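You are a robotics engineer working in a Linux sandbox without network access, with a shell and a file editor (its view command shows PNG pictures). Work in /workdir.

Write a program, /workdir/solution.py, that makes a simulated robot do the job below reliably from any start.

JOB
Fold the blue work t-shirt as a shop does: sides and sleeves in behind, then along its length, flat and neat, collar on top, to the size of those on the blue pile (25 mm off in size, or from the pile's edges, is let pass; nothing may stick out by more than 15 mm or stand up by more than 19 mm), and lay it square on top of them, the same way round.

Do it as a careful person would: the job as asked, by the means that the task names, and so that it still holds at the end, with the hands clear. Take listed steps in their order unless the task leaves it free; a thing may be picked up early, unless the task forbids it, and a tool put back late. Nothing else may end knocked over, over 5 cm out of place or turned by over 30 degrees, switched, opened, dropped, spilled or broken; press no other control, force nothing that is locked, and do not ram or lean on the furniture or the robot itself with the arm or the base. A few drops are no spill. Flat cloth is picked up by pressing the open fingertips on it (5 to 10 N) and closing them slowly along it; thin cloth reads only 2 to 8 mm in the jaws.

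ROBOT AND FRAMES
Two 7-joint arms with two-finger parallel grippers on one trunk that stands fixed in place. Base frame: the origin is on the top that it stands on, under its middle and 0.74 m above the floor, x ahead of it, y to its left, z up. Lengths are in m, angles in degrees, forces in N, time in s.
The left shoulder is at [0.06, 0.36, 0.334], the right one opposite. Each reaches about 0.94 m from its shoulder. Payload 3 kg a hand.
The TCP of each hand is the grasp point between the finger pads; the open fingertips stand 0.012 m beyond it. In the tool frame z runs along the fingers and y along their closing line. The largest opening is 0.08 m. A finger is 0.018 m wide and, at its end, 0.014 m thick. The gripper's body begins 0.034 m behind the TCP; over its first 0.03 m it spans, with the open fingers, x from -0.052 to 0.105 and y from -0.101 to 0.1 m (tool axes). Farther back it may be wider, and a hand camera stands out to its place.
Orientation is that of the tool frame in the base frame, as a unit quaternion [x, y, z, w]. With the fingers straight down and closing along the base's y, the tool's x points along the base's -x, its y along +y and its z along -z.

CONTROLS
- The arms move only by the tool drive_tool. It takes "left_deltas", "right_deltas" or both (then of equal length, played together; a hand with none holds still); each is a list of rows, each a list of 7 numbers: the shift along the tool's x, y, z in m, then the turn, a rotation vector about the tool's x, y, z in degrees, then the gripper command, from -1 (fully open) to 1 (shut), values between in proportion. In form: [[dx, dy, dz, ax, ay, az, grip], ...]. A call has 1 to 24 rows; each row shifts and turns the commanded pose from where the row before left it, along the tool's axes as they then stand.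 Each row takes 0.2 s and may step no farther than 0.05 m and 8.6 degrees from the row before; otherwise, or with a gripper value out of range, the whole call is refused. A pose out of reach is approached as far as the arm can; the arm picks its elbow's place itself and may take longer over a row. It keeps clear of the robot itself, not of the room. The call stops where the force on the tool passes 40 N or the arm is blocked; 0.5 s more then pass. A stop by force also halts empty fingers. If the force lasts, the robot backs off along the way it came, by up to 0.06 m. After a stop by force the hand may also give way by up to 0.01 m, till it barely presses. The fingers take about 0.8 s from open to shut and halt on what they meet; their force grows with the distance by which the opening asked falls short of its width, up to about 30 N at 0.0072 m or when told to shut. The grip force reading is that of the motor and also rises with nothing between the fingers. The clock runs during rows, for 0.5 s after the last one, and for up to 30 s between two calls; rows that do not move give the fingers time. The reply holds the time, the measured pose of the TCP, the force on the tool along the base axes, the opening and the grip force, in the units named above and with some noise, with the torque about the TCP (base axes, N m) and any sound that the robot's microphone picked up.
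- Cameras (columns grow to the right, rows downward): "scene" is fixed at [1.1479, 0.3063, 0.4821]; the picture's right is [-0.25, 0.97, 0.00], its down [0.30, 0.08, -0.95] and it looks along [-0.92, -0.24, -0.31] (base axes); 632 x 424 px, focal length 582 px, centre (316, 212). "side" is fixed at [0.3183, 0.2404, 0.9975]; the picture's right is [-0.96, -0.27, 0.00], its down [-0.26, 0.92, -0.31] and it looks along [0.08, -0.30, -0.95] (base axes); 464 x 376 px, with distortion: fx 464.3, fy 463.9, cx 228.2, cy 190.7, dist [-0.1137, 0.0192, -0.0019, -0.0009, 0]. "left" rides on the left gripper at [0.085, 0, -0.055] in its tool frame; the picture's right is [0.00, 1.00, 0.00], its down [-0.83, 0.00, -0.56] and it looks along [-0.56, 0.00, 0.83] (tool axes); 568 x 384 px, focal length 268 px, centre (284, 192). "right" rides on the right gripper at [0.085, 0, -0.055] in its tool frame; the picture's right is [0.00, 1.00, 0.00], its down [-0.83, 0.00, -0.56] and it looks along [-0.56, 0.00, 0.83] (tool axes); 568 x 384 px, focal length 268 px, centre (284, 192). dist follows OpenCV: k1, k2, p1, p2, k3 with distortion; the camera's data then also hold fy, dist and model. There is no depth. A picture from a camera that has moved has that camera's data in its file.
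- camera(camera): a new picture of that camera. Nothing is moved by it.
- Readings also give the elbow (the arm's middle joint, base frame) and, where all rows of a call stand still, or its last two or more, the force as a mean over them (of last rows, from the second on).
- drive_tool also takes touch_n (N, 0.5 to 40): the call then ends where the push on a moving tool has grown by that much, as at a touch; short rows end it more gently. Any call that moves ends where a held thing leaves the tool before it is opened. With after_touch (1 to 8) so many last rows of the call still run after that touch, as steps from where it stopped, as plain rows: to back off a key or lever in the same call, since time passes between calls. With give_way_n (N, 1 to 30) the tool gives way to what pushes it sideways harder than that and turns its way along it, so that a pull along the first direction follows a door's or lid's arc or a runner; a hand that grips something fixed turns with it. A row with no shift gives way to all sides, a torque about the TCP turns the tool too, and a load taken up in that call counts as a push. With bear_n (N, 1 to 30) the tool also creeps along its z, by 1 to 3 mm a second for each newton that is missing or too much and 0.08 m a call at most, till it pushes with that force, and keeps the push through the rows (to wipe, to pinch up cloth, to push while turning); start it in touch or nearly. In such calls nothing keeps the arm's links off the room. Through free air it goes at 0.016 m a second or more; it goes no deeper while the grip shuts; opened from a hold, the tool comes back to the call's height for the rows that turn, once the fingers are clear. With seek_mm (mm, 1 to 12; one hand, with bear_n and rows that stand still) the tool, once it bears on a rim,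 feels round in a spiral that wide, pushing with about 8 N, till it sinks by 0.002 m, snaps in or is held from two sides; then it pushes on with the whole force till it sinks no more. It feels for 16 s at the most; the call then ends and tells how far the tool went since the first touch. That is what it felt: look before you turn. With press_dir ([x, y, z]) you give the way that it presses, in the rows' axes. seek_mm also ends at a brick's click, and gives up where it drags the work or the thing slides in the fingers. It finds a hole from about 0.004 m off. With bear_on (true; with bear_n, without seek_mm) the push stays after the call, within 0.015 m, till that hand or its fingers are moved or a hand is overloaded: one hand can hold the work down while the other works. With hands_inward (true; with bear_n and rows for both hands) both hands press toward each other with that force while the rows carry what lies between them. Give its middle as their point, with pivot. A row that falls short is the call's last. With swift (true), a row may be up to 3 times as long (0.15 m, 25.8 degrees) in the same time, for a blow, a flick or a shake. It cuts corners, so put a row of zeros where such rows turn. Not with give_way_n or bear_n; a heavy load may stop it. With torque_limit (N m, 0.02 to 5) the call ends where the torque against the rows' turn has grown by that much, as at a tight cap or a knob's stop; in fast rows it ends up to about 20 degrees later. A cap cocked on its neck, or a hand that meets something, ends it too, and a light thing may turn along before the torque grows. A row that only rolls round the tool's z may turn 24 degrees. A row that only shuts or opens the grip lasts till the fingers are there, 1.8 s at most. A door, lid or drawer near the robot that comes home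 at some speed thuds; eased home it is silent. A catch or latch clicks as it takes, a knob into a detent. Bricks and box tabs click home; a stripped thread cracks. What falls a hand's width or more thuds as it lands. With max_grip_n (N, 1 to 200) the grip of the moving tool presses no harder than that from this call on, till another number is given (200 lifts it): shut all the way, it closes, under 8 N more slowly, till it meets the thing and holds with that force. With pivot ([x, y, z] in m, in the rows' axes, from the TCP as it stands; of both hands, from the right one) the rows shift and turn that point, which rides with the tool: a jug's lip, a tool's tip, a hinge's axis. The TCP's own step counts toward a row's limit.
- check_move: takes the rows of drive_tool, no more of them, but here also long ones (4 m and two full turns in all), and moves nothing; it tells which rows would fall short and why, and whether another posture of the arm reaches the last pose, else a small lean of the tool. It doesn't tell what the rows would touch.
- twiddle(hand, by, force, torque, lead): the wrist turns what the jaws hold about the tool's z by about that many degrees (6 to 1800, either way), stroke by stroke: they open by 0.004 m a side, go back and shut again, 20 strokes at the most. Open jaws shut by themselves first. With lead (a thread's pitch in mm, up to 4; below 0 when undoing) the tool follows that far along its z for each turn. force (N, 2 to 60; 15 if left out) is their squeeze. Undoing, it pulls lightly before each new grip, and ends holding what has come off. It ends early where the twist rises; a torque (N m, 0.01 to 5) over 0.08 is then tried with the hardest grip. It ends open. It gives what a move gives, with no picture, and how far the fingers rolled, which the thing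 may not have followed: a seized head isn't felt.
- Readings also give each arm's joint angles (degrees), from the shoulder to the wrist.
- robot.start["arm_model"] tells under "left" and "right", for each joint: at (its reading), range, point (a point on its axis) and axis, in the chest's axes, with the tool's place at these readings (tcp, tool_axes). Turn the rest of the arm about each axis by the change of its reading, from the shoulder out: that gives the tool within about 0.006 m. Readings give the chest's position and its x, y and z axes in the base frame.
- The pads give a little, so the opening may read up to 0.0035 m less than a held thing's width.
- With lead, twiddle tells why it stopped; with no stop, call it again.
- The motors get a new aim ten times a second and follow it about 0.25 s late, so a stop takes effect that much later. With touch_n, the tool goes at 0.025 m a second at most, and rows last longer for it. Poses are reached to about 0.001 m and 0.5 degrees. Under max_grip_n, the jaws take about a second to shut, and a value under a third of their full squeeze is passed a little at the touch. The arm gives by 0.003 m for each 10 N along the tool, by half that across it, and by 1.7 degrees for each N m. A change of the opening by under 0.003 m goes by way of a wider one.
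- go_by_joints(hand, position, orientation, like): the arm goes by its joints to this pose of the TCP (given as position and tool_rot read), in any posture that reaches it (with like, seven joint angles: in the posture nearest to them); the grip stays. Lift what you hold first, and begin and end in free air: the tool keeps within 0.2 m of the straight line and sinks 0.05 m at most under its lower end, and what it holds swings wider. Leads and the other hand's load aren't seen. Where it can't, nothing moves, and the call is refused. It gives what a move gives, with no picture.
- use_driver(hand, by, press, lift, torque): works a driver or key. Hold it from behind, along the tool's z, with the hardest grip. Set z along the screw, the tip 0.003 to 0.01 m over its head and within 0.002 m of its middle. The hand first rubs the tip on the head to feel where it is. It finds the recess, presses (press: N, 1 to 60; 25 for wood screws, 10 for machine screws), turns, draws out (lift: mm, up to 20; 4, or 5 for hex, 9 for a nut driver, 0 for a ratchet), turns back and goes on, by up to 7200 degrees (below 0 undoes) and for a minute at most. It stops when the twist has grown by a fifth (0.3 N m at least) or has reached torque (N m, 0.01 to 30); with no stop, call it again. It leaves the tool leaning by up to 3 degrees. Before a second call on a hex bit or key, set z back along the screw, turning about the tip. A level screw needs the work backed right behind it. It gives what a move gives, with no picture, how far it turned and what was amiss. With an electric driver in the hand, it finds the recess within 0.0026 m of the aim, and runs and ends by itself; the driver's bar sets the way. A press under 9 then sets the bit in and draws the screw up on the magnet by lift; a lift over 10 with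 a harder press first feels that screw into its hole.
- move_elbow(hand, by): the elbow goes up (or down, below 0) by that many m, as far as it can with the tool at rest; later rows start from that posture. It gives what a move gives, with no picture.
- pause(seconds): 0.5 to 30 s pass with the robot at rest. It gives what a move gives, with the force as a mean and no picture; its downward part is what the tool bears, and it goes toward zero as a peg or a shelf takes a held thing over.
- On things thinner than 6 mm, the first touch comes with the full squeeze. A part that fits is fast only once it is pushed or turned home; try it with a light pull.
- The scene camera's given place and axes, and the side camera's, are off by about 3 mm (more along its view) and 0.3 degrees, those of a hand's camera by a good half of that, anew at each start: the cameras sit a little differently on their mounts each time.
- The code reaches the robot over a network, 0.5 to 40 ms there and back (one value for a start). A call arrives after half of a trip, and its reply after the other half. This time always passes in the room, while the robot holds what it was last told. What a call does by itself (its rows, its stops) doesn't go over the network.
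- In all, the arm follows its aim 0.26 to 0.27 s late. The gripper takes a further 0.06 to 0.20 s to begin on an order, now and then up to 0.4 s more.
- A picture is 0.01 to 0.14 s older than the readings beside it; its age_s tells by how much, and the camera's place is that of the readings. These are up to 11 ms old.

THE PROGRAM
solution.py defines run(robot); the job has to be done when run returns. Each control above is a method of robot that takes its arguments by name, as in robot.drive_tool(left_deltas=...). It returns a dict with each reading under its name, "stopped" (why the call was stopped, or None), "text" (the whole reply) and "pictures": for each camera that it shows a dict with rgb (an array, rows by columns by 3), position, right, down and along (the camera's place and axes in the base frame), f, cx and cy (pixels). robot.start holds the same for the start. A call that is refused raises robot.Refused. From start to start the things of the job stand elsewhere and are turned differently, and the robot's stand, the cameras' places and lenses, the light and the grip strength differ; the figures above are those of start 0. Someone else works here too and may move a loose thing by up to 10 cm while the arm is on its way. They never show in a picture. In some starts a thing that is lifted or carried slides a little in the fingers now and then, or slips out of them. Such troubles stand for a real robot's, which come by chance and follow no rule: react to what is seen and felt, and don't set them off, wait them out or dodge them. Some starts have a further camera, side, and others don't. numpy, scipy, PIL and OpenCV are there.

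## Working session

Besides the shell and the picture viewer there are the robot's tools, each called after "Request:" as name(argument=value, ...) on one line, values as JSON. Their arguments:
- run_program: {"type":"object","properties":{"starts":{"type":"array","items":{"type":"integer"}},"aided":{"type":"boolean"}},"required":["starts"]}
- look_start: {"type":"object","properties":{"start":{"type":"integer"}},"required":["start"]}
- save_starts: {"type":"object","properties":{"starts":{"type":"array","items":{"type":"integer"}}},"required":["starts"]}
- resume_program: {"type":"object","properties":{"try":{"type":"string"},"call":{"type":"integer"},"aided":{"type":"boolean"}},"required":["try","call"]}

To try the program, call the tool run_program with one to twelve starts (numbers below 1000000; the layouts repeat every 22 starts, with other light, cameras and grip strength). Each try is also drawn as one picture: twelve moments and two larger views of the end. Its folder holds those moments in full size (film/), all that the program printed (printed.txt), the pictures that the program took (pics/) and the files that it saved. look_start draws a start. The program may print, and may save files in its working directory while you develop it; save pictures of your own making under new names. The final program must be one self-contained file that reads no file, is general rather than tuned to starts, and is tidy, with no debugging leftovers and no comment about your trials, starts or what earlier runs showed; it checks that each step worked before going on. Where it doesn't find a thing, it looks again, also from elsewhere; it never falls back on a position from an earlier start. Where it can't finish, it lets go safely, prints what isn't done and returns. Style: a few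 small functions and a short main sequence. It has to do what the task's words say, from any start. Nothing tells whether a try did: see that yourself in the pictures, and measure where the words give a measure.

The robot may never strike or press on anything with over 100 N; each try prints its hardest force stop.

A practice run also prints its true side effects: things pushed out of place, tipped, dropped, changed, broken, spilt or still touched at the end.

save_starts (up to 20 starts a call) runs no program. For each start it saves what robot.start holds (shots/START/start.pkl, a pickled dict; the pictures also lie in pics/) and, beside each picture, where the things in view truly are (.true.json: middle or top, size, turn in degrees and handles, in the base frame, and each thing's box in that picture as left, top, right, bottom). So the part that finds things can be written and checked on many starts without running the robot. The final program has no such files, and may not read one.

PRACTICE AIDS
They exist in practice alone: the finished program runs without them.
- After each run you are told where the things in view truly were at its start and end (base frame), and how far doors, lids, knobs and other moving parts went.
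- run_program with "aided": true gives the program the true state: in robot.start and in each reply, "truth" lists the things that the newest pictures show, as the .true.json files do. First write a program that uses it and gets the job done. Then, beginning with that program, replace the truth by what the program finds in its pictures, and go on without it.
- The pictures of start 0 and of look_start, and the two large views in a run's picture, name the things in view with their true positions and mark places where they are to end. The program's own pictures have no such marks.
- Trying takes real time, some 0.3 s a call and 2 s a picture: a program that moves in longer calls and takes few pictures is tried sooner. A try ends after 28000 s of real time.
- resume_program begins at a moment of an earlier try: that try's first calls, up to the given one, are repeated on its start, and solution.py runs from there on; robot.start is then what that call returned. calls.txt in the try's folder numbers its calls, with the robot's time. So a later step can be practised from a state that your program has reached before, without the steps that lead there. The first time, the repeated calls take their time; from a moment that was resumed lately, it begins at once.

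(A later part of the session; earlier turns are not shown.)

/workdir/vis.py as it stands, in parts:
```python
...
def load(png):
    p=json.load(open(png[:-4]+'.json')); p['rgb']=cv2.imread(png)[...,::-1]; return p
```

Request:
run_program(starts=[0,1,2,3,4,6,7,8,9,10,11,16], aided=true)

```text
start 0: the program ran to its end; ended at 115 s after 60 calls; force stops 0; side effects: pressed on wally- with the arm or base; picture: runs/011_start0/film.png
truly, at the start (base frame, m): blue work t-shirt middle [0.313, 0.057, 0.016], its own corners (two of the hem, then the upper outer ends) [[0.307, -0.207, 0.002], [0.347, 0.244, 0.002], [0.387, 0.236, 0.029], [0.187, -0.102, 0.001]], the middle of its top edge [0.14, 0.18, 0.002], 45% lying open; folded work t-shirt middle [0.305, 0.6, 0.029], turned 96.0 degrees; folded work t-shirt middle [0.291, 0.588, 0.009], turned 94.0 degrees
truly, at the end (base frame, m): blue work t-shirt middle [0.195, 0.594, 0.075], its own corners (two of the hem, then the upper outer ends) [[0.297, 0.529, 0.041], [0.18, 0.588, 0.041], [0.167, 0.678, 0.112], [0.19, 0.535, 0.04]], the middle of its top edge [0.164, 0.715, 0.041], 15% lying open; folded work t-shirt middle [0.305, 0.6, 0.029], turned 96.0 degrees; folded work t-shirt middle [0.291, 0.588, 0.009], turned 94.0 degrees

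start 1: the program ran to its end; ended at 106 s after 59 calls; force stops 0; side effects: none; picture: runs/011_start1/film.png
truly, at the start (base frame, m): blue work t-shirt middle [0.343, 0.13, 0.016], its own corners (two of the hem, then the upper outer ends) [[0.287, -0.128, 0.002], [0.412, 0.307, 0.002], [0.45, 0.292, 0.029], [0.19, -0.001, 0.001]], the middle of its top edge [0.197, 0.284, 0.002], 45% lying open; folded work t-shirt middle [0.267, 0.69, 0.029], turned 104.0 degrees; folded work t-shirt middle [0.255, 0.679, 0.009], turned 101.0 degrees
truly, at the end (base frame, m): blue work t-shirt middle [0.286, 0.642, 0.068], its own corners (two of the hem, then the upper outer ends) [[0.257, 0.566, 0.041], [0.299, 0.689, 0.041], [0.263, 0.691, 0.04], [0.291, 0.527, 0.001]], the middle of its top edge [0.266, 0.638, 0.042], 17% lying open; folded work t-shirt middle [0.267, 0.69, 0.029], turned 104.0 degrees; folded work t-shirt middle [0.255, 0.679, 0.009], turned 101.0 degrees

start 2: the program ran to its end; ended at 98 s after 59 calls; force stops 0; side effects: none; picture: runs/011_start2/film.png
truly, at the start (base frame, m): blue work t-shirt middle [0.349, 0.15, 0.016], its own corners (two of the hem, then the upper outer ends) [[0.364, -0.114, 0.002], [0.367, 0.339, 0.002], [0.408, 0.335, 0.029], [0.237, -0.018, 0.001]], the middle of its top edge [0.166, 0.258, 0.002], 45% lying open; folded work t-shirt middle [0.201, 0.612, 0.029], turned 91.0 degrees; folded work t-shirt middle [0.184, 0.607, 0.009], turned 88.0 degrees
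truly, at the end (base frame, m): blue work t-shirt middle [0.255, 0.548, 0.051], its own corners (two of the hem, then the upper outer ends) [[0.338, 0.702, 0.054], [0.201, 0.727, 0.042], [0.26, 0.661, 0.047], [0.315, 0.414, 0.001]], the middle of its top edge [0.285, 0.423, 0.012], 28% lying open; folded work t-shirt middle [0.201, 0.612, 0.029], turned 91.0 degrees; folded work t-shirt middle [0.184, 0.607, 0.009], turned 88.0 degrees

start 3: the program ran to its end; ended at 106 s after 59 calls; force stops 0; side effects: pressed on crew bench with the arm or base; picture: runs/011_start3/film.png
truly, at the start (base frame, m): blue work t-shirt middle [0.351, 0.114, 0.016], its own corners (two of the hem, then the upper outer ends) [[0.356, -0.15, 0.002], [0.377, 0.302, 0.002], [0.417, 0.297, 0.029], [0.232, -0.05, 0.001]], the middle of its top edge [0.173, 0.229, 0.002], 45% lying open; folded work t-shirt middle [0.234, 0.637, 0.029], turned 100.0 degrees; folded work t-shirt middle [0.22, 0.622, 0.009], turned 98.0 degrees
truly, at the end (base frame, m): blue work t-shirt middle [0.202, 0.623, 0.077], its own corners (two of the hem, then the upper outer ends) [[0.224, 0.609, 0.041], [0.248, 0.682, 0.041], [0.203, 0.65, 0.05], [0.245, 0.495, 0.03]], the middle of its top edge [0.106, 0.661, 0.046], 15% lying open; folded work t-shirt middle [0.234, 0.637, 0.029], turned 100.0 degrees; folded work t-shirt middle [0.22, 0.622, 0.009], turned 98.0 degrees

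start 4: the program ran to its end; ended at 106 s after 59 calls; force stops 0; side effects: none; picture: runs/011_start4/film.png
truly, at the start (base frame, m): blue work t-shirt middle [0.348, 0.133, 0.016], its own corners (two of the hem, then the upper outer ends) [[0.319, -0.129, 0.002], [0.399, 0.317, 0.002], [0.438, 0.306, 0.029], [0.209, -0.014, 0.001]], the middle of its top edge [0.187, 0.271, 0.002], 45% lying open; folded work t-shirt middle [0.314, 0.7, 0.029], turned 82.0 degrees; folded work t-shirt middle [0.298, 0.701, 0.009], turned 79.0 degrees
truly, at the end (base frame, m): blue work t-shirt middle [0.282, 0.688, 0.061], its own corners (two of the hem, then the upper outer ends) [[0.272, 0.611, 0.041], [0.206, 0.724, 0.068], [0.296, 0.766, 0.043], [0.18, 0.562, 0.001]], the middle of its top edge [0.202, 0.825, 0.043], 25% lying open; folded work t-shirt middle [0.314, 0.7, 0.029], turned 82.0 degrees; folded work t-shirt middle [0.298, 0.701, 0.009], turned 79.0 degrees

start 6: the program ran to its end; ended at 95 s after 59 calls; force stops 0; side effects: none; picture: runs/011_start6/film.png
truly, at the start (base frame, m): blue work t-shirt middle [0.4, 0.058, 0.016], its own corners (two of the hem, then the upper outer ends) [[0.431, -0.204, 0.002], [0.407, 0.248, 0.002], [0.447, 0.246, 0.029], [0.298, -0.117, 0.001]], the middle of its top edge [0.211, 0.155, 0.002], 45% lying open; folded work t-shirt middle [0.306, 0.607, 0.029], turned 96.0 degrees; folded work t-shirt middle [0.292, 0.595, 0.009], turned 93.0 degrees
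truly, at the end (base frame, m): blue work t-shirt middle [0.285, 0.578, 0.08], its own corners (two of the hem, then the upper outer ends) [[0.343, 0.65, 0.088], [0.384, 0.461, 0.037], [0.402, 0.436, 0.024], [0.259, 0.54, 0.076]], the middle of its top edge [0.341, 0.578, 0.045], 14% lying open; folded work t-shirt middle [0.306, 0.607, 0.029], turned 96.0 degrees; folded work t-shirt middle [0.292, 0.595, 0.009], turned 93.0 degrees

start 7: the program ran to its end; ended at 104 s after 59 calls; force stops 0; side effects: none; picture: runs/011_start7/film.png
truly, at the start (base frame, m): blue work t-shirt middle [0.356, 0.062, 0.016], its own corners (two of the hem, then the upper outer ends) [[0.352, -0.202, 0.002], [0.388, 0.249, 0.002], [0.428, 0.242, 0.029], [0.231, -0.097, 0.001]], the middle of its top edge [0.182, 0.184, 0.002], 45% lying open; folded work t-shirt middle [0.258, 0.623, 0.029], turned 105.0 degrees; folded work t-shirt middle [0.246, 0.613, 0.009], turned 102.0 degrees
truly, at the end (base frame, m): blue work t-shirt middle [0.291, 0.604, 0.075], its own corners (two of the hem, then the upper outer ends) [[0.318, 0.635, 0.041], [0.279, 0.663, 0.04], [0.261, 0.659, 0.04], [0.29, 0.512, 0.04]], the middle of its top edge [0.225, 0.627, 0.041], 16% lying open; folded work t-shirt middle [0.258, 0.623, 0.029], turned 105.0 degrees; folded work t-shirt middle [0.246, 0.613, 0.009], turned 102.0 degrees

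start 8: the program ran to its end; ended at 104 s after 59 calls; force stops 0; side effects: none; picture: runs/011_start8/film.png
truly, at the start (base frame, m): blue work t-shirt middle [0.357, 0.101, 0.016], its own corners (two of the hem, then the upper outer ends) [[0.377, -0.162, 0.002], [0.372, 0.29, 0.002], [0.412, 0.287, 0.029], [0.248, -0.069, 0.001]], the middle of its top edge [0.172, 0.206, 0.002], 45% lying open; folded work t-shirt middle [0.289, 0.683, 0.029], turned 87.0 degrees; folded work t-shirt middle [0.273, 0.684, 0.009], turned 84.0 degrees
truly, at the end (base frame, m): blue work t-shirt middle [0.15, 0.677, 0.062], its own corners (two of the hem, then the upper outer ends) [[0.23, 0.641, 0.041], [0.254, 0.703, 0.069], [0.118, 0.747, 0.042], [0.221, 0.516, 0.007]], the middle of its top edge [0.212, 0.642, 0.041], 19% lying open; folded work t-shirt middle [0.289, 0.683, 0.029], turned 87.0 degrees; folded work t-shirt middle [0.273, 0.684, 0.009], turned 84.0 degrees

start 9: the program ran to its end; ended at 111 s after 59 calls; force stops 0; side effects: pressed on crew bench with the arm or base; picture: runs/011_start9/film.png
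truly, at the start (base frame, m): blue work t-shirt middle [0.353, 0.101, 0.016], its own corners (two of the hem, then the upper outer ends) [[0.381, -0.161, 0.002], [0.362, 0.291, 0.002], [0.403, 0.289, 0.029], [0.248, -0.072, 0.001]], the middle of its top edge [0.165, 0.201, 0.002], 45% lying open; folded work t-shirt middle [0.235, 0.641, 0.029], turned 94.0 degrees; folded work t-shirt middle [0.22, 0.632, 0.009], turned 92.0 degrees
truly, at the end (base frame, m): blue work t-shirt middle [0.232, 0.627, 0.072], its own corners (two of the hem, then the upper outer ends) [[0.209, 0.571, 0.041], [0.265, 0.674, 0.046], [0.235, 0.724, 0.04], [0.145, 0.469, 0.009]], the middle of its top edge [0.175, 0.652, 0.046], 17% lying open; folded work t-shirt middle [0.235, 0.641, 0.029], turned 94.0 degrees; folded work t-shirt middle [0.22, 0.632, 0.009], turned 92.0 degrees

start 10: the program ran to its end; ended at 109 s after 59 calls; force stops 1, the hardest at 42 N; side effects: none; picture: runs/011_start10/film.png
truly, at the start (base frame, m): blue work t-shirt middle [0.36, 0.021, 0.016], its own corners (two of the hem, then the upper outer ends) [[0.341, -0.243, 0.002], [0.402, 0.206, 0.002], [0.442, 0.196, 0.029], [0.227, -0.132, 0.001]], the middle of its top edge [0.192, 0.151, 0.002], 45% lying open; folded work t-shirt middle [0.257, 0.619, 0.029], turned 89.0 degrees; folded work t-shirt middle [0.24, 0.617, 0.009], turned 87.0 degrees
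truly, at the end (base frame, m): blue work t-shirt middle [0.238, 0.55, 0.063], its own corners (two of the hem, then the upper outer ends) [[0.259, 0.589, 0.052], [0.334, 0.458, 0.002], [0.241, 0.433, 0.001], [0.391, 0.627, 0.04]], the middle of its top edge [0.13, 0.559, 0.119], 21% lying open; folded work t-shirt middle [0.257, 0.62, 0.029], turned 89.0 degrees; folded work t-shirt middle [0.24, 0.617, 0.009], turned 87.0 degrees

start 11: the program ran to its end; ended at 105 s after 59 calls; force stops 0; side effects: pressed on crew bench with the arm or base; picture: runs/011_start11/film.png
truly, at the start (base frame, m): blue work t-shirt middle [0.338, 0.137, 0.016], its own corners (two of the hem, then the upper outer ends) [[0.342, -0.127, 0.002], [0.364, 0.325, 0.002], [0.405, 0.319, 0.029], [0.219, -0.027, 0.001]], the middle of its top edge [0.16, 0.253, 0.002], 45% lying open; folded work t-shirt middle [0.202, 0.625, 0.029], turned 92.0 degrees; folded work t-shirt middle [0.185, 0.619, 0.009], turned 89.0 degrees
truly, at the end (base frame, m): blue work t-shirt middle [0.231, 0.573, 0.058], its own corners (two of the hem, then the upper outer ends) [[0.357, 0.629, 0.072], [0.209, 0.781, 0.041], [0.19, 0.657, 0.04], [0.355, 0.444, 0.001]], the middle of its top edge [0.353, 0.5, 0.043], 23% lying open; folded work t-shirt middle [0.202, 0.625, 0.029], turned 92.0 degrees; folded work t-shirt middle [0.185, 0.619, 0.009], turned 89.0 degrees

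start 16: the program ran to its end; ended at 94 s after 59 calls; force stops 0; side effects: none; picture: runs/011_start16/film.png
truly, at the start (base frame, m): blue work t-shirt middle [0.346, 0.065, 0.016], its own corners (two of the hem, then the upper outer ends) [[0.407, -0.192, 0.002], [0.331, 0.254, 0.002], [0.372, 0.257, 0.029], [0.265, -0.12, 0.001]], the middle of its top edge [0.147, 0.14, 0.002], 45% lying open; folded work t-shirt middle [0.317, 0.622, 0.029], turned 81.0 degrees; folded work t-shirt middle [0.301, 0.622, 0.009], turned 78.0 degrees
truly, at the end (base frame, m): blue work t-shirt middle [0.251, 0.654, 0.083], its own corners (two of the hem, then the upper outer ends) [[0.367, 0.6, 0.041], [0.283, 0.633, 0.06], [0.258, 0.642, 0.04], [0.237, 0.536, 0.069]], the middle of its top edge [0.262, 0.736, 0.041], 13% lying open; folded work t-shirt middle [0.317, 0.622, 0.029], turned 81.0 degrees; folded work t-shirt middle [0.301, 0.622, 0.009], turned 78.0 degrees
```

```bash
cd /workdir; grep -H '!' runs/011_*/log.txt | cut -c15-200 | sed 's/log.txt: *//; s/approached as far as the arm can//; s/the commanded pose.*//' ; grep -v '^   [lr]' runs/011_start1/log.txt | cut -c1-170;  python3 ms.py 11:1 all 5 384
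```

```text
0/! 33 the right upper arm leant on something, up to 64 N
0/! 33 stopped in row 9 (right hand): the arm was blocked (upper arm on something outside); 
0/! 34 the right upper arm leant on something, up to 9 N
0/! 38 the right upper arm leant on something, up to 40 N
0/! 38 stopped in row 8 (right hand): the arm was blocked (upper arm on something outside); 
0/! 53 the left forearm leant on something, up to 98 N
0/! 53 stopped in row 11 (left hand): the arm was blocked (forearm on something outside); 
0/! 55 the left forearm leant on something, up to 63 N
0/! 55 stopped in row 3 (left hand): the arm was blocked (forearm on something outside); 
1/! 52 the left upper arm leant on something, up to 115 N
1/! 52 stopped in row 9 (left hand): the arm was blocked (upper arm on something outside); 
1/! 54 the left upper arm leant on something, up to 62 N
1/! 54 stopped in row 2 (left hand): the arm was blocked (upper arm on something outside); 
10/! 13 the right upper arm leant on something, up to 20 N
10/! 13 stopped in row 10 (right hand): the arm was blocked; 
10/! 15 the right upper arm leant on something, up to 42 N
10/! 15 stopped in row 2 (right hand): the arm was blocked (upper arm on something outside); 
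10/! 24 stopped in row 3 (left hand): the force on the tool passed its limit at 42 N (the readings are from after the stop); 
11/! 38 left hand out of reach, : row 18 (row 18: joint 3, 7 at its end (1 is at the shoulder); short by 0.034 m and 8.0 degrees)
11/! 40 left hand out of reach, : row 1 (row 1: joint 3, 7 at its end (1 is at the shoulder); short by 0.017 m and 4.0 degrees)
11/! 52 the left upper arm leant on something, up to 265 N
11/! 52 stopped in row 11 (left hand): the arm was blocked (upper arm on something outside); 
11/! 54 the left upper arm leant on something, up to 84 N
11/! 54 stopped in row 2 (left hand): the arm was blocked (upper arm on something outside); 
16/! 13 the right upper arm leant on something, up to 44 N
16/! 13 stopped in row 10 (right hand): the arm was blocked (upper arm on something outside); 
16/! 15 the right upper arm leant on something, up to 51 N
16/! 15 stopped in row 2 (right hand): the arm was blocked (upper arm on something outside); 
16/! 38 left hand out of reach, : row 17 (row 17: joint 3, 7 at its end (1 is at the shoulder); short by 0.006 m and 1.0 degrees)
16/! 40 left hand out of reach, : row 1 (row 1: joint 3, 7 at its end (1 is at the shoulder); short by 0.019 m and 4.0 degrees)
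16/! 52 the left upper arm leant on something, up to 132 N
16/! 52 stopped in row 10 (left hand): the arm was blocked (upper arm on something outside); 
16/! 54 the left upper arm leant on something, up to 69 N
16/! 54 stopped in row 2 (left hand): the arm was blocked (upper arm on something outside); 
16/! 56 the left upper arm leant on something, up to 39 N
16/! 57 the left upper arm leant on something, up to 10 N
2/! 38 left hand out of reach, : row 17 (row 17: joint 3, 7 at its end (1 is at the shoulder); short by 0.032 m and 8.0 degrees)
2/! 40 left hand out of reach, : row 1 (row 1: joint 3, 7 at its end (1 is at the shoulder); short by 0.018 m and 4.0 degrees)
2/! 52 the left upper arm leant on something, up to 76 N
2/! 52 stopped in row 11 (left hand): the arm was blocked (upper arm on something outside); 
2/! 54 the left upper arm leant on something, up to 104 N
2/! 54 stopped in row 2 (left hand): the arm was blocked (upper arm on something outside); 
3/! 52 the left upper arm leant on something, up to 194 N
3/! 52 stopped in row 11 (left hand): the arm was blocked (upper arm on something outside); 
3/! 54 the left upper arm leant on something, up to 85 N
3/! 54 stopped in row 2 (left hand): the arm was blocked (upper arm on something outside); 
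6/! 13 the right upper arm leant on something, up to 16 N
6/! 13 stopped in row 12 (right hand): the arm was blocked (upper arm on something outside); 
6/! 15 the right upper arm leant on something, up to 41 N
6/! 15 stopped in row 2 (right hand): the arm was blocked (upper arm on something outside); 
6/! 38 left hand out of reach, : row 16 (row 16: joint 3, 7 at its end (1 is at the shoulder); short by 0.005 m and 1.0 degrees)
6/! 40 left hand out of reach, : row 1 (row 1: joint 3, 7 at its end (1 is at the shoulder); short by 0.018 m and 4.0 degrees)
6/! 52 the left upper arm leant on something, up to 130 N
6/! 52 stopped in row 10 (left hand): the arm was blocked (upper arm on something outside); 
6/! 54 the left upper arm leant on something, up to 38 N
6/! 54 stopped in row 2 (left hand): the arm was blocked (upper arm on something outside); 
6/! 56 the left upper arm leant on something, up to 20 N
7/! 52 the left upper arm leant on something, up to 82 N
7/! 52 stopped in row 9 (left hand): the arm was blocked (upper arm on something outside); 
7/! 54 the left forearm leant on something, up to 33 N
7/! 54 stopped in row 2 (left hand): the arm was blocked (forearm on something outside); 
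7/! 56 the left forearm leant on something, up to 7 N
7/! 57 the left forearm leant on something, up to 7 N
8/! 38 left hand out of reach, : row 16 (row 16: joint 3, 7 at its end (1 is at the shoulder); short by 0.004 m and 1.0 degrees)
8/! 40 left hand out of reach, : row 1 (row 1: joint 3, 7 at its end (1 is at the shoulder); short by 0.018 m and 4.0 degrees)
8/! 52 the left upper arm leant on something, up to 60 N
8/! 52 stopped in row 12 (left hand): the arm was blocked (upper arm on something outside); 
8/! 54 the left upper arm leant on something, up to 31 N
8/! 54 stopped in row 2 (left hand): the arm was blocked (upper arm on something outside); 
9/! 52 the left upper arm leant on something, up to 291 N
9/! 52 stopped in row 11 (left hand): the arm was blocked (upper arm on something outside); 
9/! 54 the left upper arm leant on something, up to 29 N
9/! 54 stopped in row 2 (left hand): the arm was blocked (upper arm on something outside); 
{'w': 0.05, 'inset': 0.012, 'type': 'E', 'w5': 0.06, 'in5': 0.02, 'w6': 0.06, 'in6': 0.015, 'beta': 35}
  pic 0 left 0.058 [[0.287, -0.128, 0.002], [0.412, 0.307, 0.002], [0.45, 0.292, 0.029], [0.19, -0.001, 0.001]] [0.197, 0.284, 0.002]
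  pic 1 right 0.058 [[0.287, -0.128, 0.002], [0.412, 0.307, 0.002], [0.45, 0.292, 0.029], [0.19, -0.001, 0.001]] [0.197, 0.284, 0.002]
collar [0.18344365 0.29715741] -45.5 0.0018796369741006216
slide 0.095
[4 26s sim 5.6] over
[6 132s sim 8.3] touch
[7 216s sim 10.7] slid
  pic 2 right 0.057 [[0.282, -0.147, 0.002], [0.467, 0.234, 0.002], [0.515, 0.222, 0.027], [0.252, -0.062, 0.001]] [0.257, 0.221, 0.002]
collar [0.24344365 0.23256548] -45.0 0.0014892796910153181
{'left': array([0.36400536, 0.29585154]), 'right': array([0.17874338, 0.10634692])}
[12 342s sim 19.6] pinch
[13 435s sim 24.6] hang
  pic 3 scene 0.703 [[0.184, -0.278, 0.055], [0.466, -0.216, 0.038], [0.458, -0.156, 0.45], [0.188, -0.171, 0.48]] [0.34, -0.191, 0.68]
[15 502s sim 29.9] laid
  pic 4 scene 0.296 [[0.162, -0.25, 0.008], [0.447, -0.244, 0.018], [0.474, 0.23, 0.043], [0.18, 0.217, 0.071]] [0.336, 0.183, 0.271]
[18 651s sim 34.9] let go B
  pic 5 right 0.184 [[0.159, -0.248, 0.008], [0.447, -0.244, 0.018], [0.464, 0.231, 0.01], [0.215, 0.236, 0.001]] [0.428, 0.288, 0.074]
hem [ 0.46   -0.2285]
[22 800s sim 40.5] pinch
[23 898s sim 43.6] line up
[24 952s sim 46.0] taut
half 0.3285
  pic 6 scene 0.549 [[0.461, -0.259, 0.097], [0.464, -0.33, 0.538], [0.487, 0.159, 0.369], [0.431, 0.267, 0.067]] [0.463, 0.356, 0.431]
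[26 1029s sim 49.0] near
  pic 7 scene 0.275 [[0.392, -0.254, 0.002], [0.203, -0.331, 0.267], [0.207, 0.154, 0.09], [0.412, 0.261, 0.001]] [0.19, 0.36, 0.169]
[28 1124s sim 52.0] down
  pic 8 right 0.029 [[0.42, -0.254, 0.002], [0.501, -0.321, 0.008], [0.308, 0.155, 0.005], [0.423, 0.261, 0.001]] [0.335, 0.357, 0.002]
strip [0.35265106 0.02732546] -86.5 0.7108482377695156 0.25171172797823116
  pic 9 scene 0.029 [[0.42, -0.254, 0.002], [0.501, -0.321, 0.008], [0.308, 0.155, 0.005], [0.423, 0.261, 0.001]] [0.335, 0.357, 0.002]
{'left': array([0.45858884, 0.02922046]), 'right': array([0.24727199, 0.01629577])}
[35 1438s sim 69.0] pinch
  pic 10 left
  pic 11 right 0.034 [[0.419, -0.246, 0.002], [0.504, -0.31, 0.008], [0.304, 0.151, 0.005], [0.423, 0.256, 0.001]] [0.337, 0.354, 0.002]
[38 1665s sim 74.1] mid up
  pic 12 scene 0.428 [[0.222, -0.072, 0.077], [0.225, 0.124, 0.068], [0.163, 0.07, 0.191], [0.175, -0.046, 0.098]] [0.13, -0.012, 0.099]
[40 1815s sim 77.8] mid down
  pic 13 scene 0.068 [[0.245, -0.074, 0.002], [0.253, 0.129, 0.002], [0.288, 0.073, 0.005], [0.226, -0.039, 0.001]] [0.168, -0.005, 0.005]
  pic 14 left 0.066 [[0.245, -0.074, 0.002], [0.253, 0.129, 0.002], [0.287, 0.073, 0.005], [0.226, -0.039, 0.001]] [0.168, -0.005, 0.005]
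packet [ 0.34126752 -0.00544988] 10.5 0.4070245770580944 0.31143166112532455
  pic 15 scene 0.066 [[0.245, -0.074, 0.002], [0.253, 0.129, 0.002], [0.287, 0.073, 0.005], [0.226, -0.039, 0.001]] [0.168, -0.005, 0.005]
[0.50990782 0.02580575]
[48 2014s sim 91.1] pinch
  pic 16 left 0.064 [[0.254, -0.07, 0.002], [0.266, 0.129, 0.002], [0.299, 0.073, 0.005], [0.237, -0.035, 0.001]] [0.179, -0.002, 0.004]
[50 2164s sim 95.5] carry
  pic 17 scene 0.484 [[0.417, 0.369, 0.067], [0.472, 0.467, 0.18], [0.428, 0.461, 0.178], [0.424, 0.338, 0.02]] [0.433, 0.418, 0.122]
    ! 52 the left upper arm leant on something, up to 115 N
    ! 52 stopped in row 9 (left hand): the arm was blocked (upper arm on something outside); the commanded pose is now the measured one
[52 2271s sim 99.2] over pile
  pic 18 scene 0.473 [[0.276, 0.586, 0.061], [0.316, 0.692, 0.166], [0.285, 0.683, 0.157], [0.289, 0.534, 0.015]] [0.298, 0.634, 0.113]
    ! 54 the left upper arm leant on something, up to 62 N
    ! 54 stopped in row 2 (left hand): the arm was blocked (upper arm on something outside); the commanded pose is now the measured one
[54 2324s sim 101.2] on pile
  pic 19 scene 0.467 [[0.259, 0.567, 0.055], [0.302, 0.684, 0.157], [0.267, 0.683, 0.149], [0.289, 0.531, 0.009]] [0.275, 0.628, 0.106]
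  pic 20 left
  pic 21 scene 0.141 [[0.257, 0.566, 0.041], [0.299, 0.689, 0.041], [0.263, 0.691, 0.04], [0.291, 0.527, 0.001]] [0.266, 0.638, 0.042]
[59 2428s sim 105.7] end
```

View /workdir/pics/s.png

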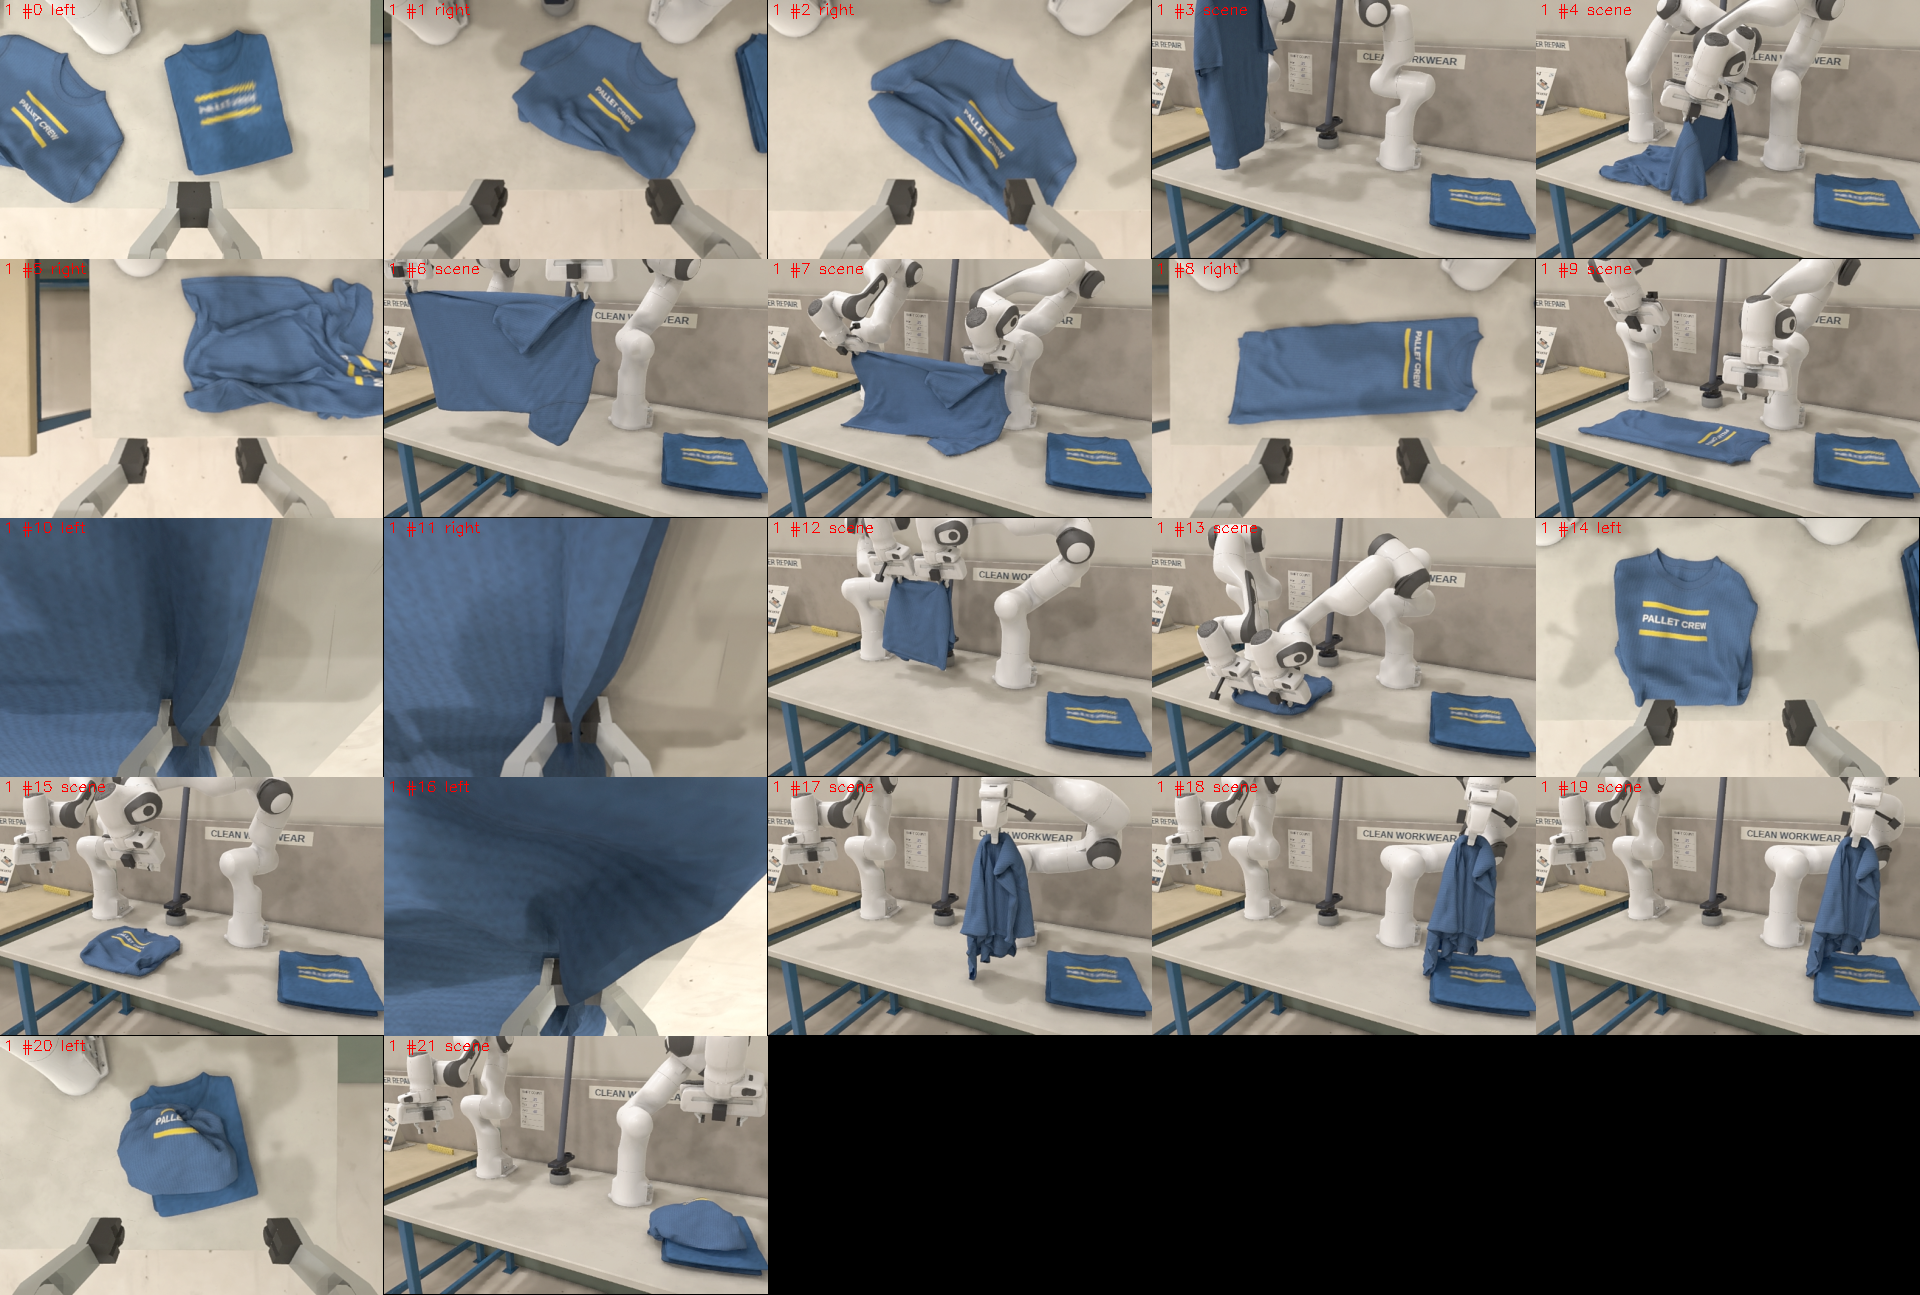

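```bash
cd /workdir; python3 ms.py 11 5,8,14 6 320
```

```text
(no output)
```

View /workdir/pics/s.png

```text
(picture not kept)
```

```bash
cd /workdir; grep -A2 '^\[' runs/011_start1/log.txt | grep -v '^--' | paste - - - | sed -E 's/F \[[^]]*\]//g; s/\s+/ /g' | cut -c1-210; for s in 0 2 3 4 6 7 8 9 10 11 16; do echo "$s $(grep -E '^(strip|half)' runs/011_start$s/log.txt | cut -c1-75 | tr '\n' ' ') $(grep -E 'pic (9|15) ' runs/011_start$s/log.txt | cut -c1-22| tr '\n' ' ')"; done; python3 -c "
import pickle;s=pickle.load(open('shots/0/start.pkl','rb'));import pprint;pprint.pprint(s['arm_model'],width=200,compact=True)"
```

```text
[4 26s sim 5.6] over l [0.409, 0.223, 0.031] w 0.0 q [-1, 18, 14, 156, -34, 8, 46] r [0.158, 0.048, 0.033] w 0.0 q [54, 21, 16, 149, -28, 12, 72]
[6 132s sim 8.3] touch l [0.411, 0.223, 0.026] w 0.0 q [0, 19, 13, 155, -35, 8, 47] r [0.158, 0.048, 0.017] w 0.0 q [57, 24, 13, 148, -30, 10, 74]
[7 216s sim 10.7] slid l [0.478, 0.155, 0.025] w 0.0 q [3, 27, 18, 140, -29, 17, 47] r [0.223, -0.02, 0.016] w 0.0 q [48, 21, 9, 155, -34, 6, 65]
[12 342s sim 19.6] pinch l [0.362, 0.295, 0.015] w 0.0034 q [10, 18, -9, 164, -48, -4, 94] r [0.18, 0.107, 0.015] w 0.0024 q [52, 30, 19, 136, -33, 17, 55]
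[13 435s sim 24.6] hang l [0.464, -0.198, 0.688] w 0.0034 q [4, 18, 57, 67, 11, 66, 88] r [0.198, -0.2, 0.69] w 0.0024 q [8, -36, 36, 95, -26, 140, 17]
[15 502s sim 29.9] laid l [0.462, 0.17, 0.28] w 0.0034 q [71, -22, -53, 144, 12, 49, 46] r [0.196, 0.172, 0.278] w 0.0024 q [-51, -32, 114, 101, 28, 90, 56]
[18 651s sim 34.9] let go B l [0.46, 0.301, 0.181] w 0.0034 q [77, -20, -78, 149, 2, 44, 2] r [0.47, -0.221, 0.401] w 0.0499 q [-28, -1, 42, 108, 9, 106, 14]
[22 800s sim 40.5] pinch l [0.46, 0.301, 0.181] w 0.0034 q [77, -20, -78, 149, 2, 44, 2] r [0.459, -0.227, 0.019] w 0.0031 q [-10, 25, 20, 147, -42, 12, 49]
[23 898s sim 43.6] line up l [0.471, 0.295, 0.541] w 0.0034 q [59, -28, -37, 108, -14, 99, 24] r [0.472, -0.293, 0.538] w 0.0031 q [-30, -24, 29, 109, 11, 98, -2]
[24 952s sim 46.0] taut l [0.47, 0.328, 0.54] w 0.0034 q [56, -30, -38, 109, -16, 100, 21] r [0.471, -0.329, 0.538] w 0.0031 q [-30, -24, 26, 110, 10, 98, -6]
[26 1029s sim 49.0] near l [0.209, 0.328, 0.263] w 0.0034 q [44, -49, -40, 164, -11, 98, 29] r [0.209, -0.33, 0.262] w 0.0031 q [-21, -43, 27, 164, 14, 99, -10]
[28 1124s sim 52.0] down l [0.45, 0.327, 0.027] w 0.0034 q [52, 27, -40, 146, 42, 29, -26] r [0.451, -0.327, 0.028] w 0.0031 q [-26, 22, 26, 148, -24, 24, 21]
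[35 1438s sim 69.0] pinch l [0.457, 0.029, 0.016] w 0.0056 q [158, -57, -123, 125, -74, 47, -1] r [0.248, 0.018, 0.016] w 0.0041 q [23, 29, 30, 144, -56, 18, 12]
[38 1665s sim 74.1] mid up l [0.189, 0.104, 0.406] w 0.0055 q [96, -52, -35, 145, -3, 88, 75] r [0.19, -0.107, 0.408] w 0.004 q [38, -41, 8, 143, 22, 96, -138]
[40 1815s sim 77.8] mid down l [0.49, 0.106, 0.046] w 0.0055 q [153, -50, -125, 119, -38, 57, 52] r [0.491, -0.104, 0.047] w 0.004 q [28, 30, 0, 121, 13, 50, -163]
[0.50990782 0.02580575] [48 2014s sim 91.1] pinch l [0.507, 0.025, 0.017] w 0.0064 q [159, -60, -123, 117, -72, 50, 0]
 r [0.417, -0.352, 0.298] w 0.0402 q [7, -32, -6, 155, -3, 57, -56] [50 2164s sim 95.5] carry l [0.42, 0.4, 0.467] w 0.0063 q [89, -80, -44, 126, -50, 118, -30]
 r [0.418, -0.352, 0.298] w 0.0402 q [7, -32, -6, 155, -3, 57, -56] [52 2271s sim 99.2] over pile l [0.27, 0.629, 0.459] w 0.0063 q [48, -87, -43, 126, -48, 125, -69]
 r [0.418, -0.352, 0.298] w 0.0402 q [7, -32, -6, 155, -3, 56, -56] [54 2324s sim 101.2] on pile l [0.266, 0.629, 0.453] w 0.0063 q [49, -90, -42, 126, -49, 127, -68]
 r [0.418, -0.352, 0.298] w 0.0402 q [7, -32, -6, 155, -3, 56, -56] [59 2428s sim 105.7] end l [0.367, 0.69, 0.42] w 0.08 q [60, -38, -76, 105, -43, 120, -12]
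 r [0.418, -0.352, 0.298] w 0.0402 q [7, -32, -6, 155, -3, 56, -56] 
0 half 0.3064 strip [ 0.34325764 -0.00378578] -92.0 0.672049774487199 0.2754523934653854    pic 9 scene 0.035 [[   pic 15 scene 0.078 [ 
2 half 0.31505 strip [0.34972458 0.01497686] -88.0 0.6892166219979234 0.2613143472954561    pic 9 scene 0.04 [[0   pic 15 scene 0.086 [ 
3 half 0.3155 strip [0.3397899  0.00294408] -92.0 0.6804564689326804 0.275638695862757    pic 9 scene 0.037 [[   pic 15 scene 0.064 [ 
4 half 0.3294 strip [0.35360761 0.02268356] -87.0 0.7134181998011953 0.25294411619778867    pic 9 scene 0.026 [[   pic 15 scene 0.05 [[ 
6 half 0.3333 strip [ 0.3329999  -0.02805386] -90.0 0.7516392600362695 0.2380002034225495    pic 9 scene 0.035 [[   pic 15 scene 0.117 [ 
7 half 0.30945 strip [ 0.33691329 -0.01919129] -93.0 0.6727376357055477 0.2725386621569015    pic 9 scene 0.034 [[   pic 15 scene 0.058 [ 
8 half 0.31225 strip [ 0.356539  -0.0020509] -88.5 0.680541387093925 0.265074222562629    pic 9 scene 0.042 [[   pic 15 scene 0.144 [ 
9 half 0.31245 strip [0.3358439  0.00372242] -91.0 0.6870569051421089 0.2876968863618099    pic 9 scene 0.037 [[   pic 15 scene 0.061 [ 
10 half 0.2774 strip [0.33073109 0.01585416] -90.5 0.6177725190714535 0.23936396180606268    pic 9 scene 0.047 [[   pic 15 scene 0.089 [ 
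11 half 0.33540000000000003 strip [ 0.35483147 -0.00567223] -91.5 0.7033067684015994 0.2589384127506785    pic 9 scene 0.027 [[   pic 15 scene 0.137 [ 
16 half 0.33275 strip [ 0.34615874 -0.01904816] -91.0 0.7401025335804285 0.2433102788904352    pic 9 scene 0.04 [[0   pic 15 scene 0.098 [ 
{'left': {'at': [-3.73, -35.78, -0.57, 149.4, -0.37, 66.38, -4.07],
          'axis': [[0.0, 0.0, -1.0], [-0.0651, 0.9979, 0.0], [0.5835, 0.0381, -0.8112], [-0.0732, 0.9973, -0.0058], [-0.9139, -0.0648, 0.4007], [-0.0707, 0.9975, 0.0], [0.0, 0.0, 1.0]],
          'point': [[0.06, 0.36, 0.0], [0.06, 0.36, 0.0], [-0.1244, 0.348, 0.2564], [-0.0577, 0.3531, 0.3046], [0.3262, 0.3809, 0.2263], [0.3262, 0.3809, 0.2263], [0.414, 0.3871, 0.1193]],
          'range': [[-164.0, 164.0], [-99.0, 99.0], [-164.0, 164.0], [6.0, 174.0], [-164.0, 164.0], [-33.0, 179.0], [-209.0, 119.0]],
          'slides': [False, False, False, False, False, False, False],
          'tcp': [0.414, 0.3871, 0.0193],
          'tool_axes': [[-1.0, 0.0003, 0.0], [0.0003, 1.0, 0.0], [0.0, 0.0, -1.0]]},
 'right': {'at': [24.32, 28.09, 4.47, 84.22, -2.27, 67.76, 29.14],
           'axis': [[0.0, 0.0, 1.0], [-0.4118, 0.9113, 0.0], [0.4291, 0.1939, 0.8822], [-0.4732, 0.8802, 0.0367], [0.8087, 0.4506, -0.3781], [-0.4867, 0.8736, 0.0], [0.0003, 0.0002, -1.0]],
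           'point': [[0.06, -0.36, 0.0], [0.06, -0.36, 0.0], [0.1956, -0.2987, 0.2788], [0.2591, -0.263, 0.2401], [0.5984, -0.0777, 0.1712], [0.5984, -0.0777, 0.1712], [0.6753, -0.0348, 0.0643]],
           'range': [[-164.0, 164.0], [-99.0, 99.0], [-164.0, 164.0], [6.0, 174.0], [-164.0, 164.0], [-33.0, 179.0], [-209.0, 119.0]],
           'slides': [False, False, False, False, False, False, False],
           'tcp': [0.6754, -0.0348, -0.0357],
           'tool_axes': [[-1.0, 0.0003, -0.0003], [0.0003, 1.0, 0.0002], [0.0003, 0.0002, -1.0]]}}
```

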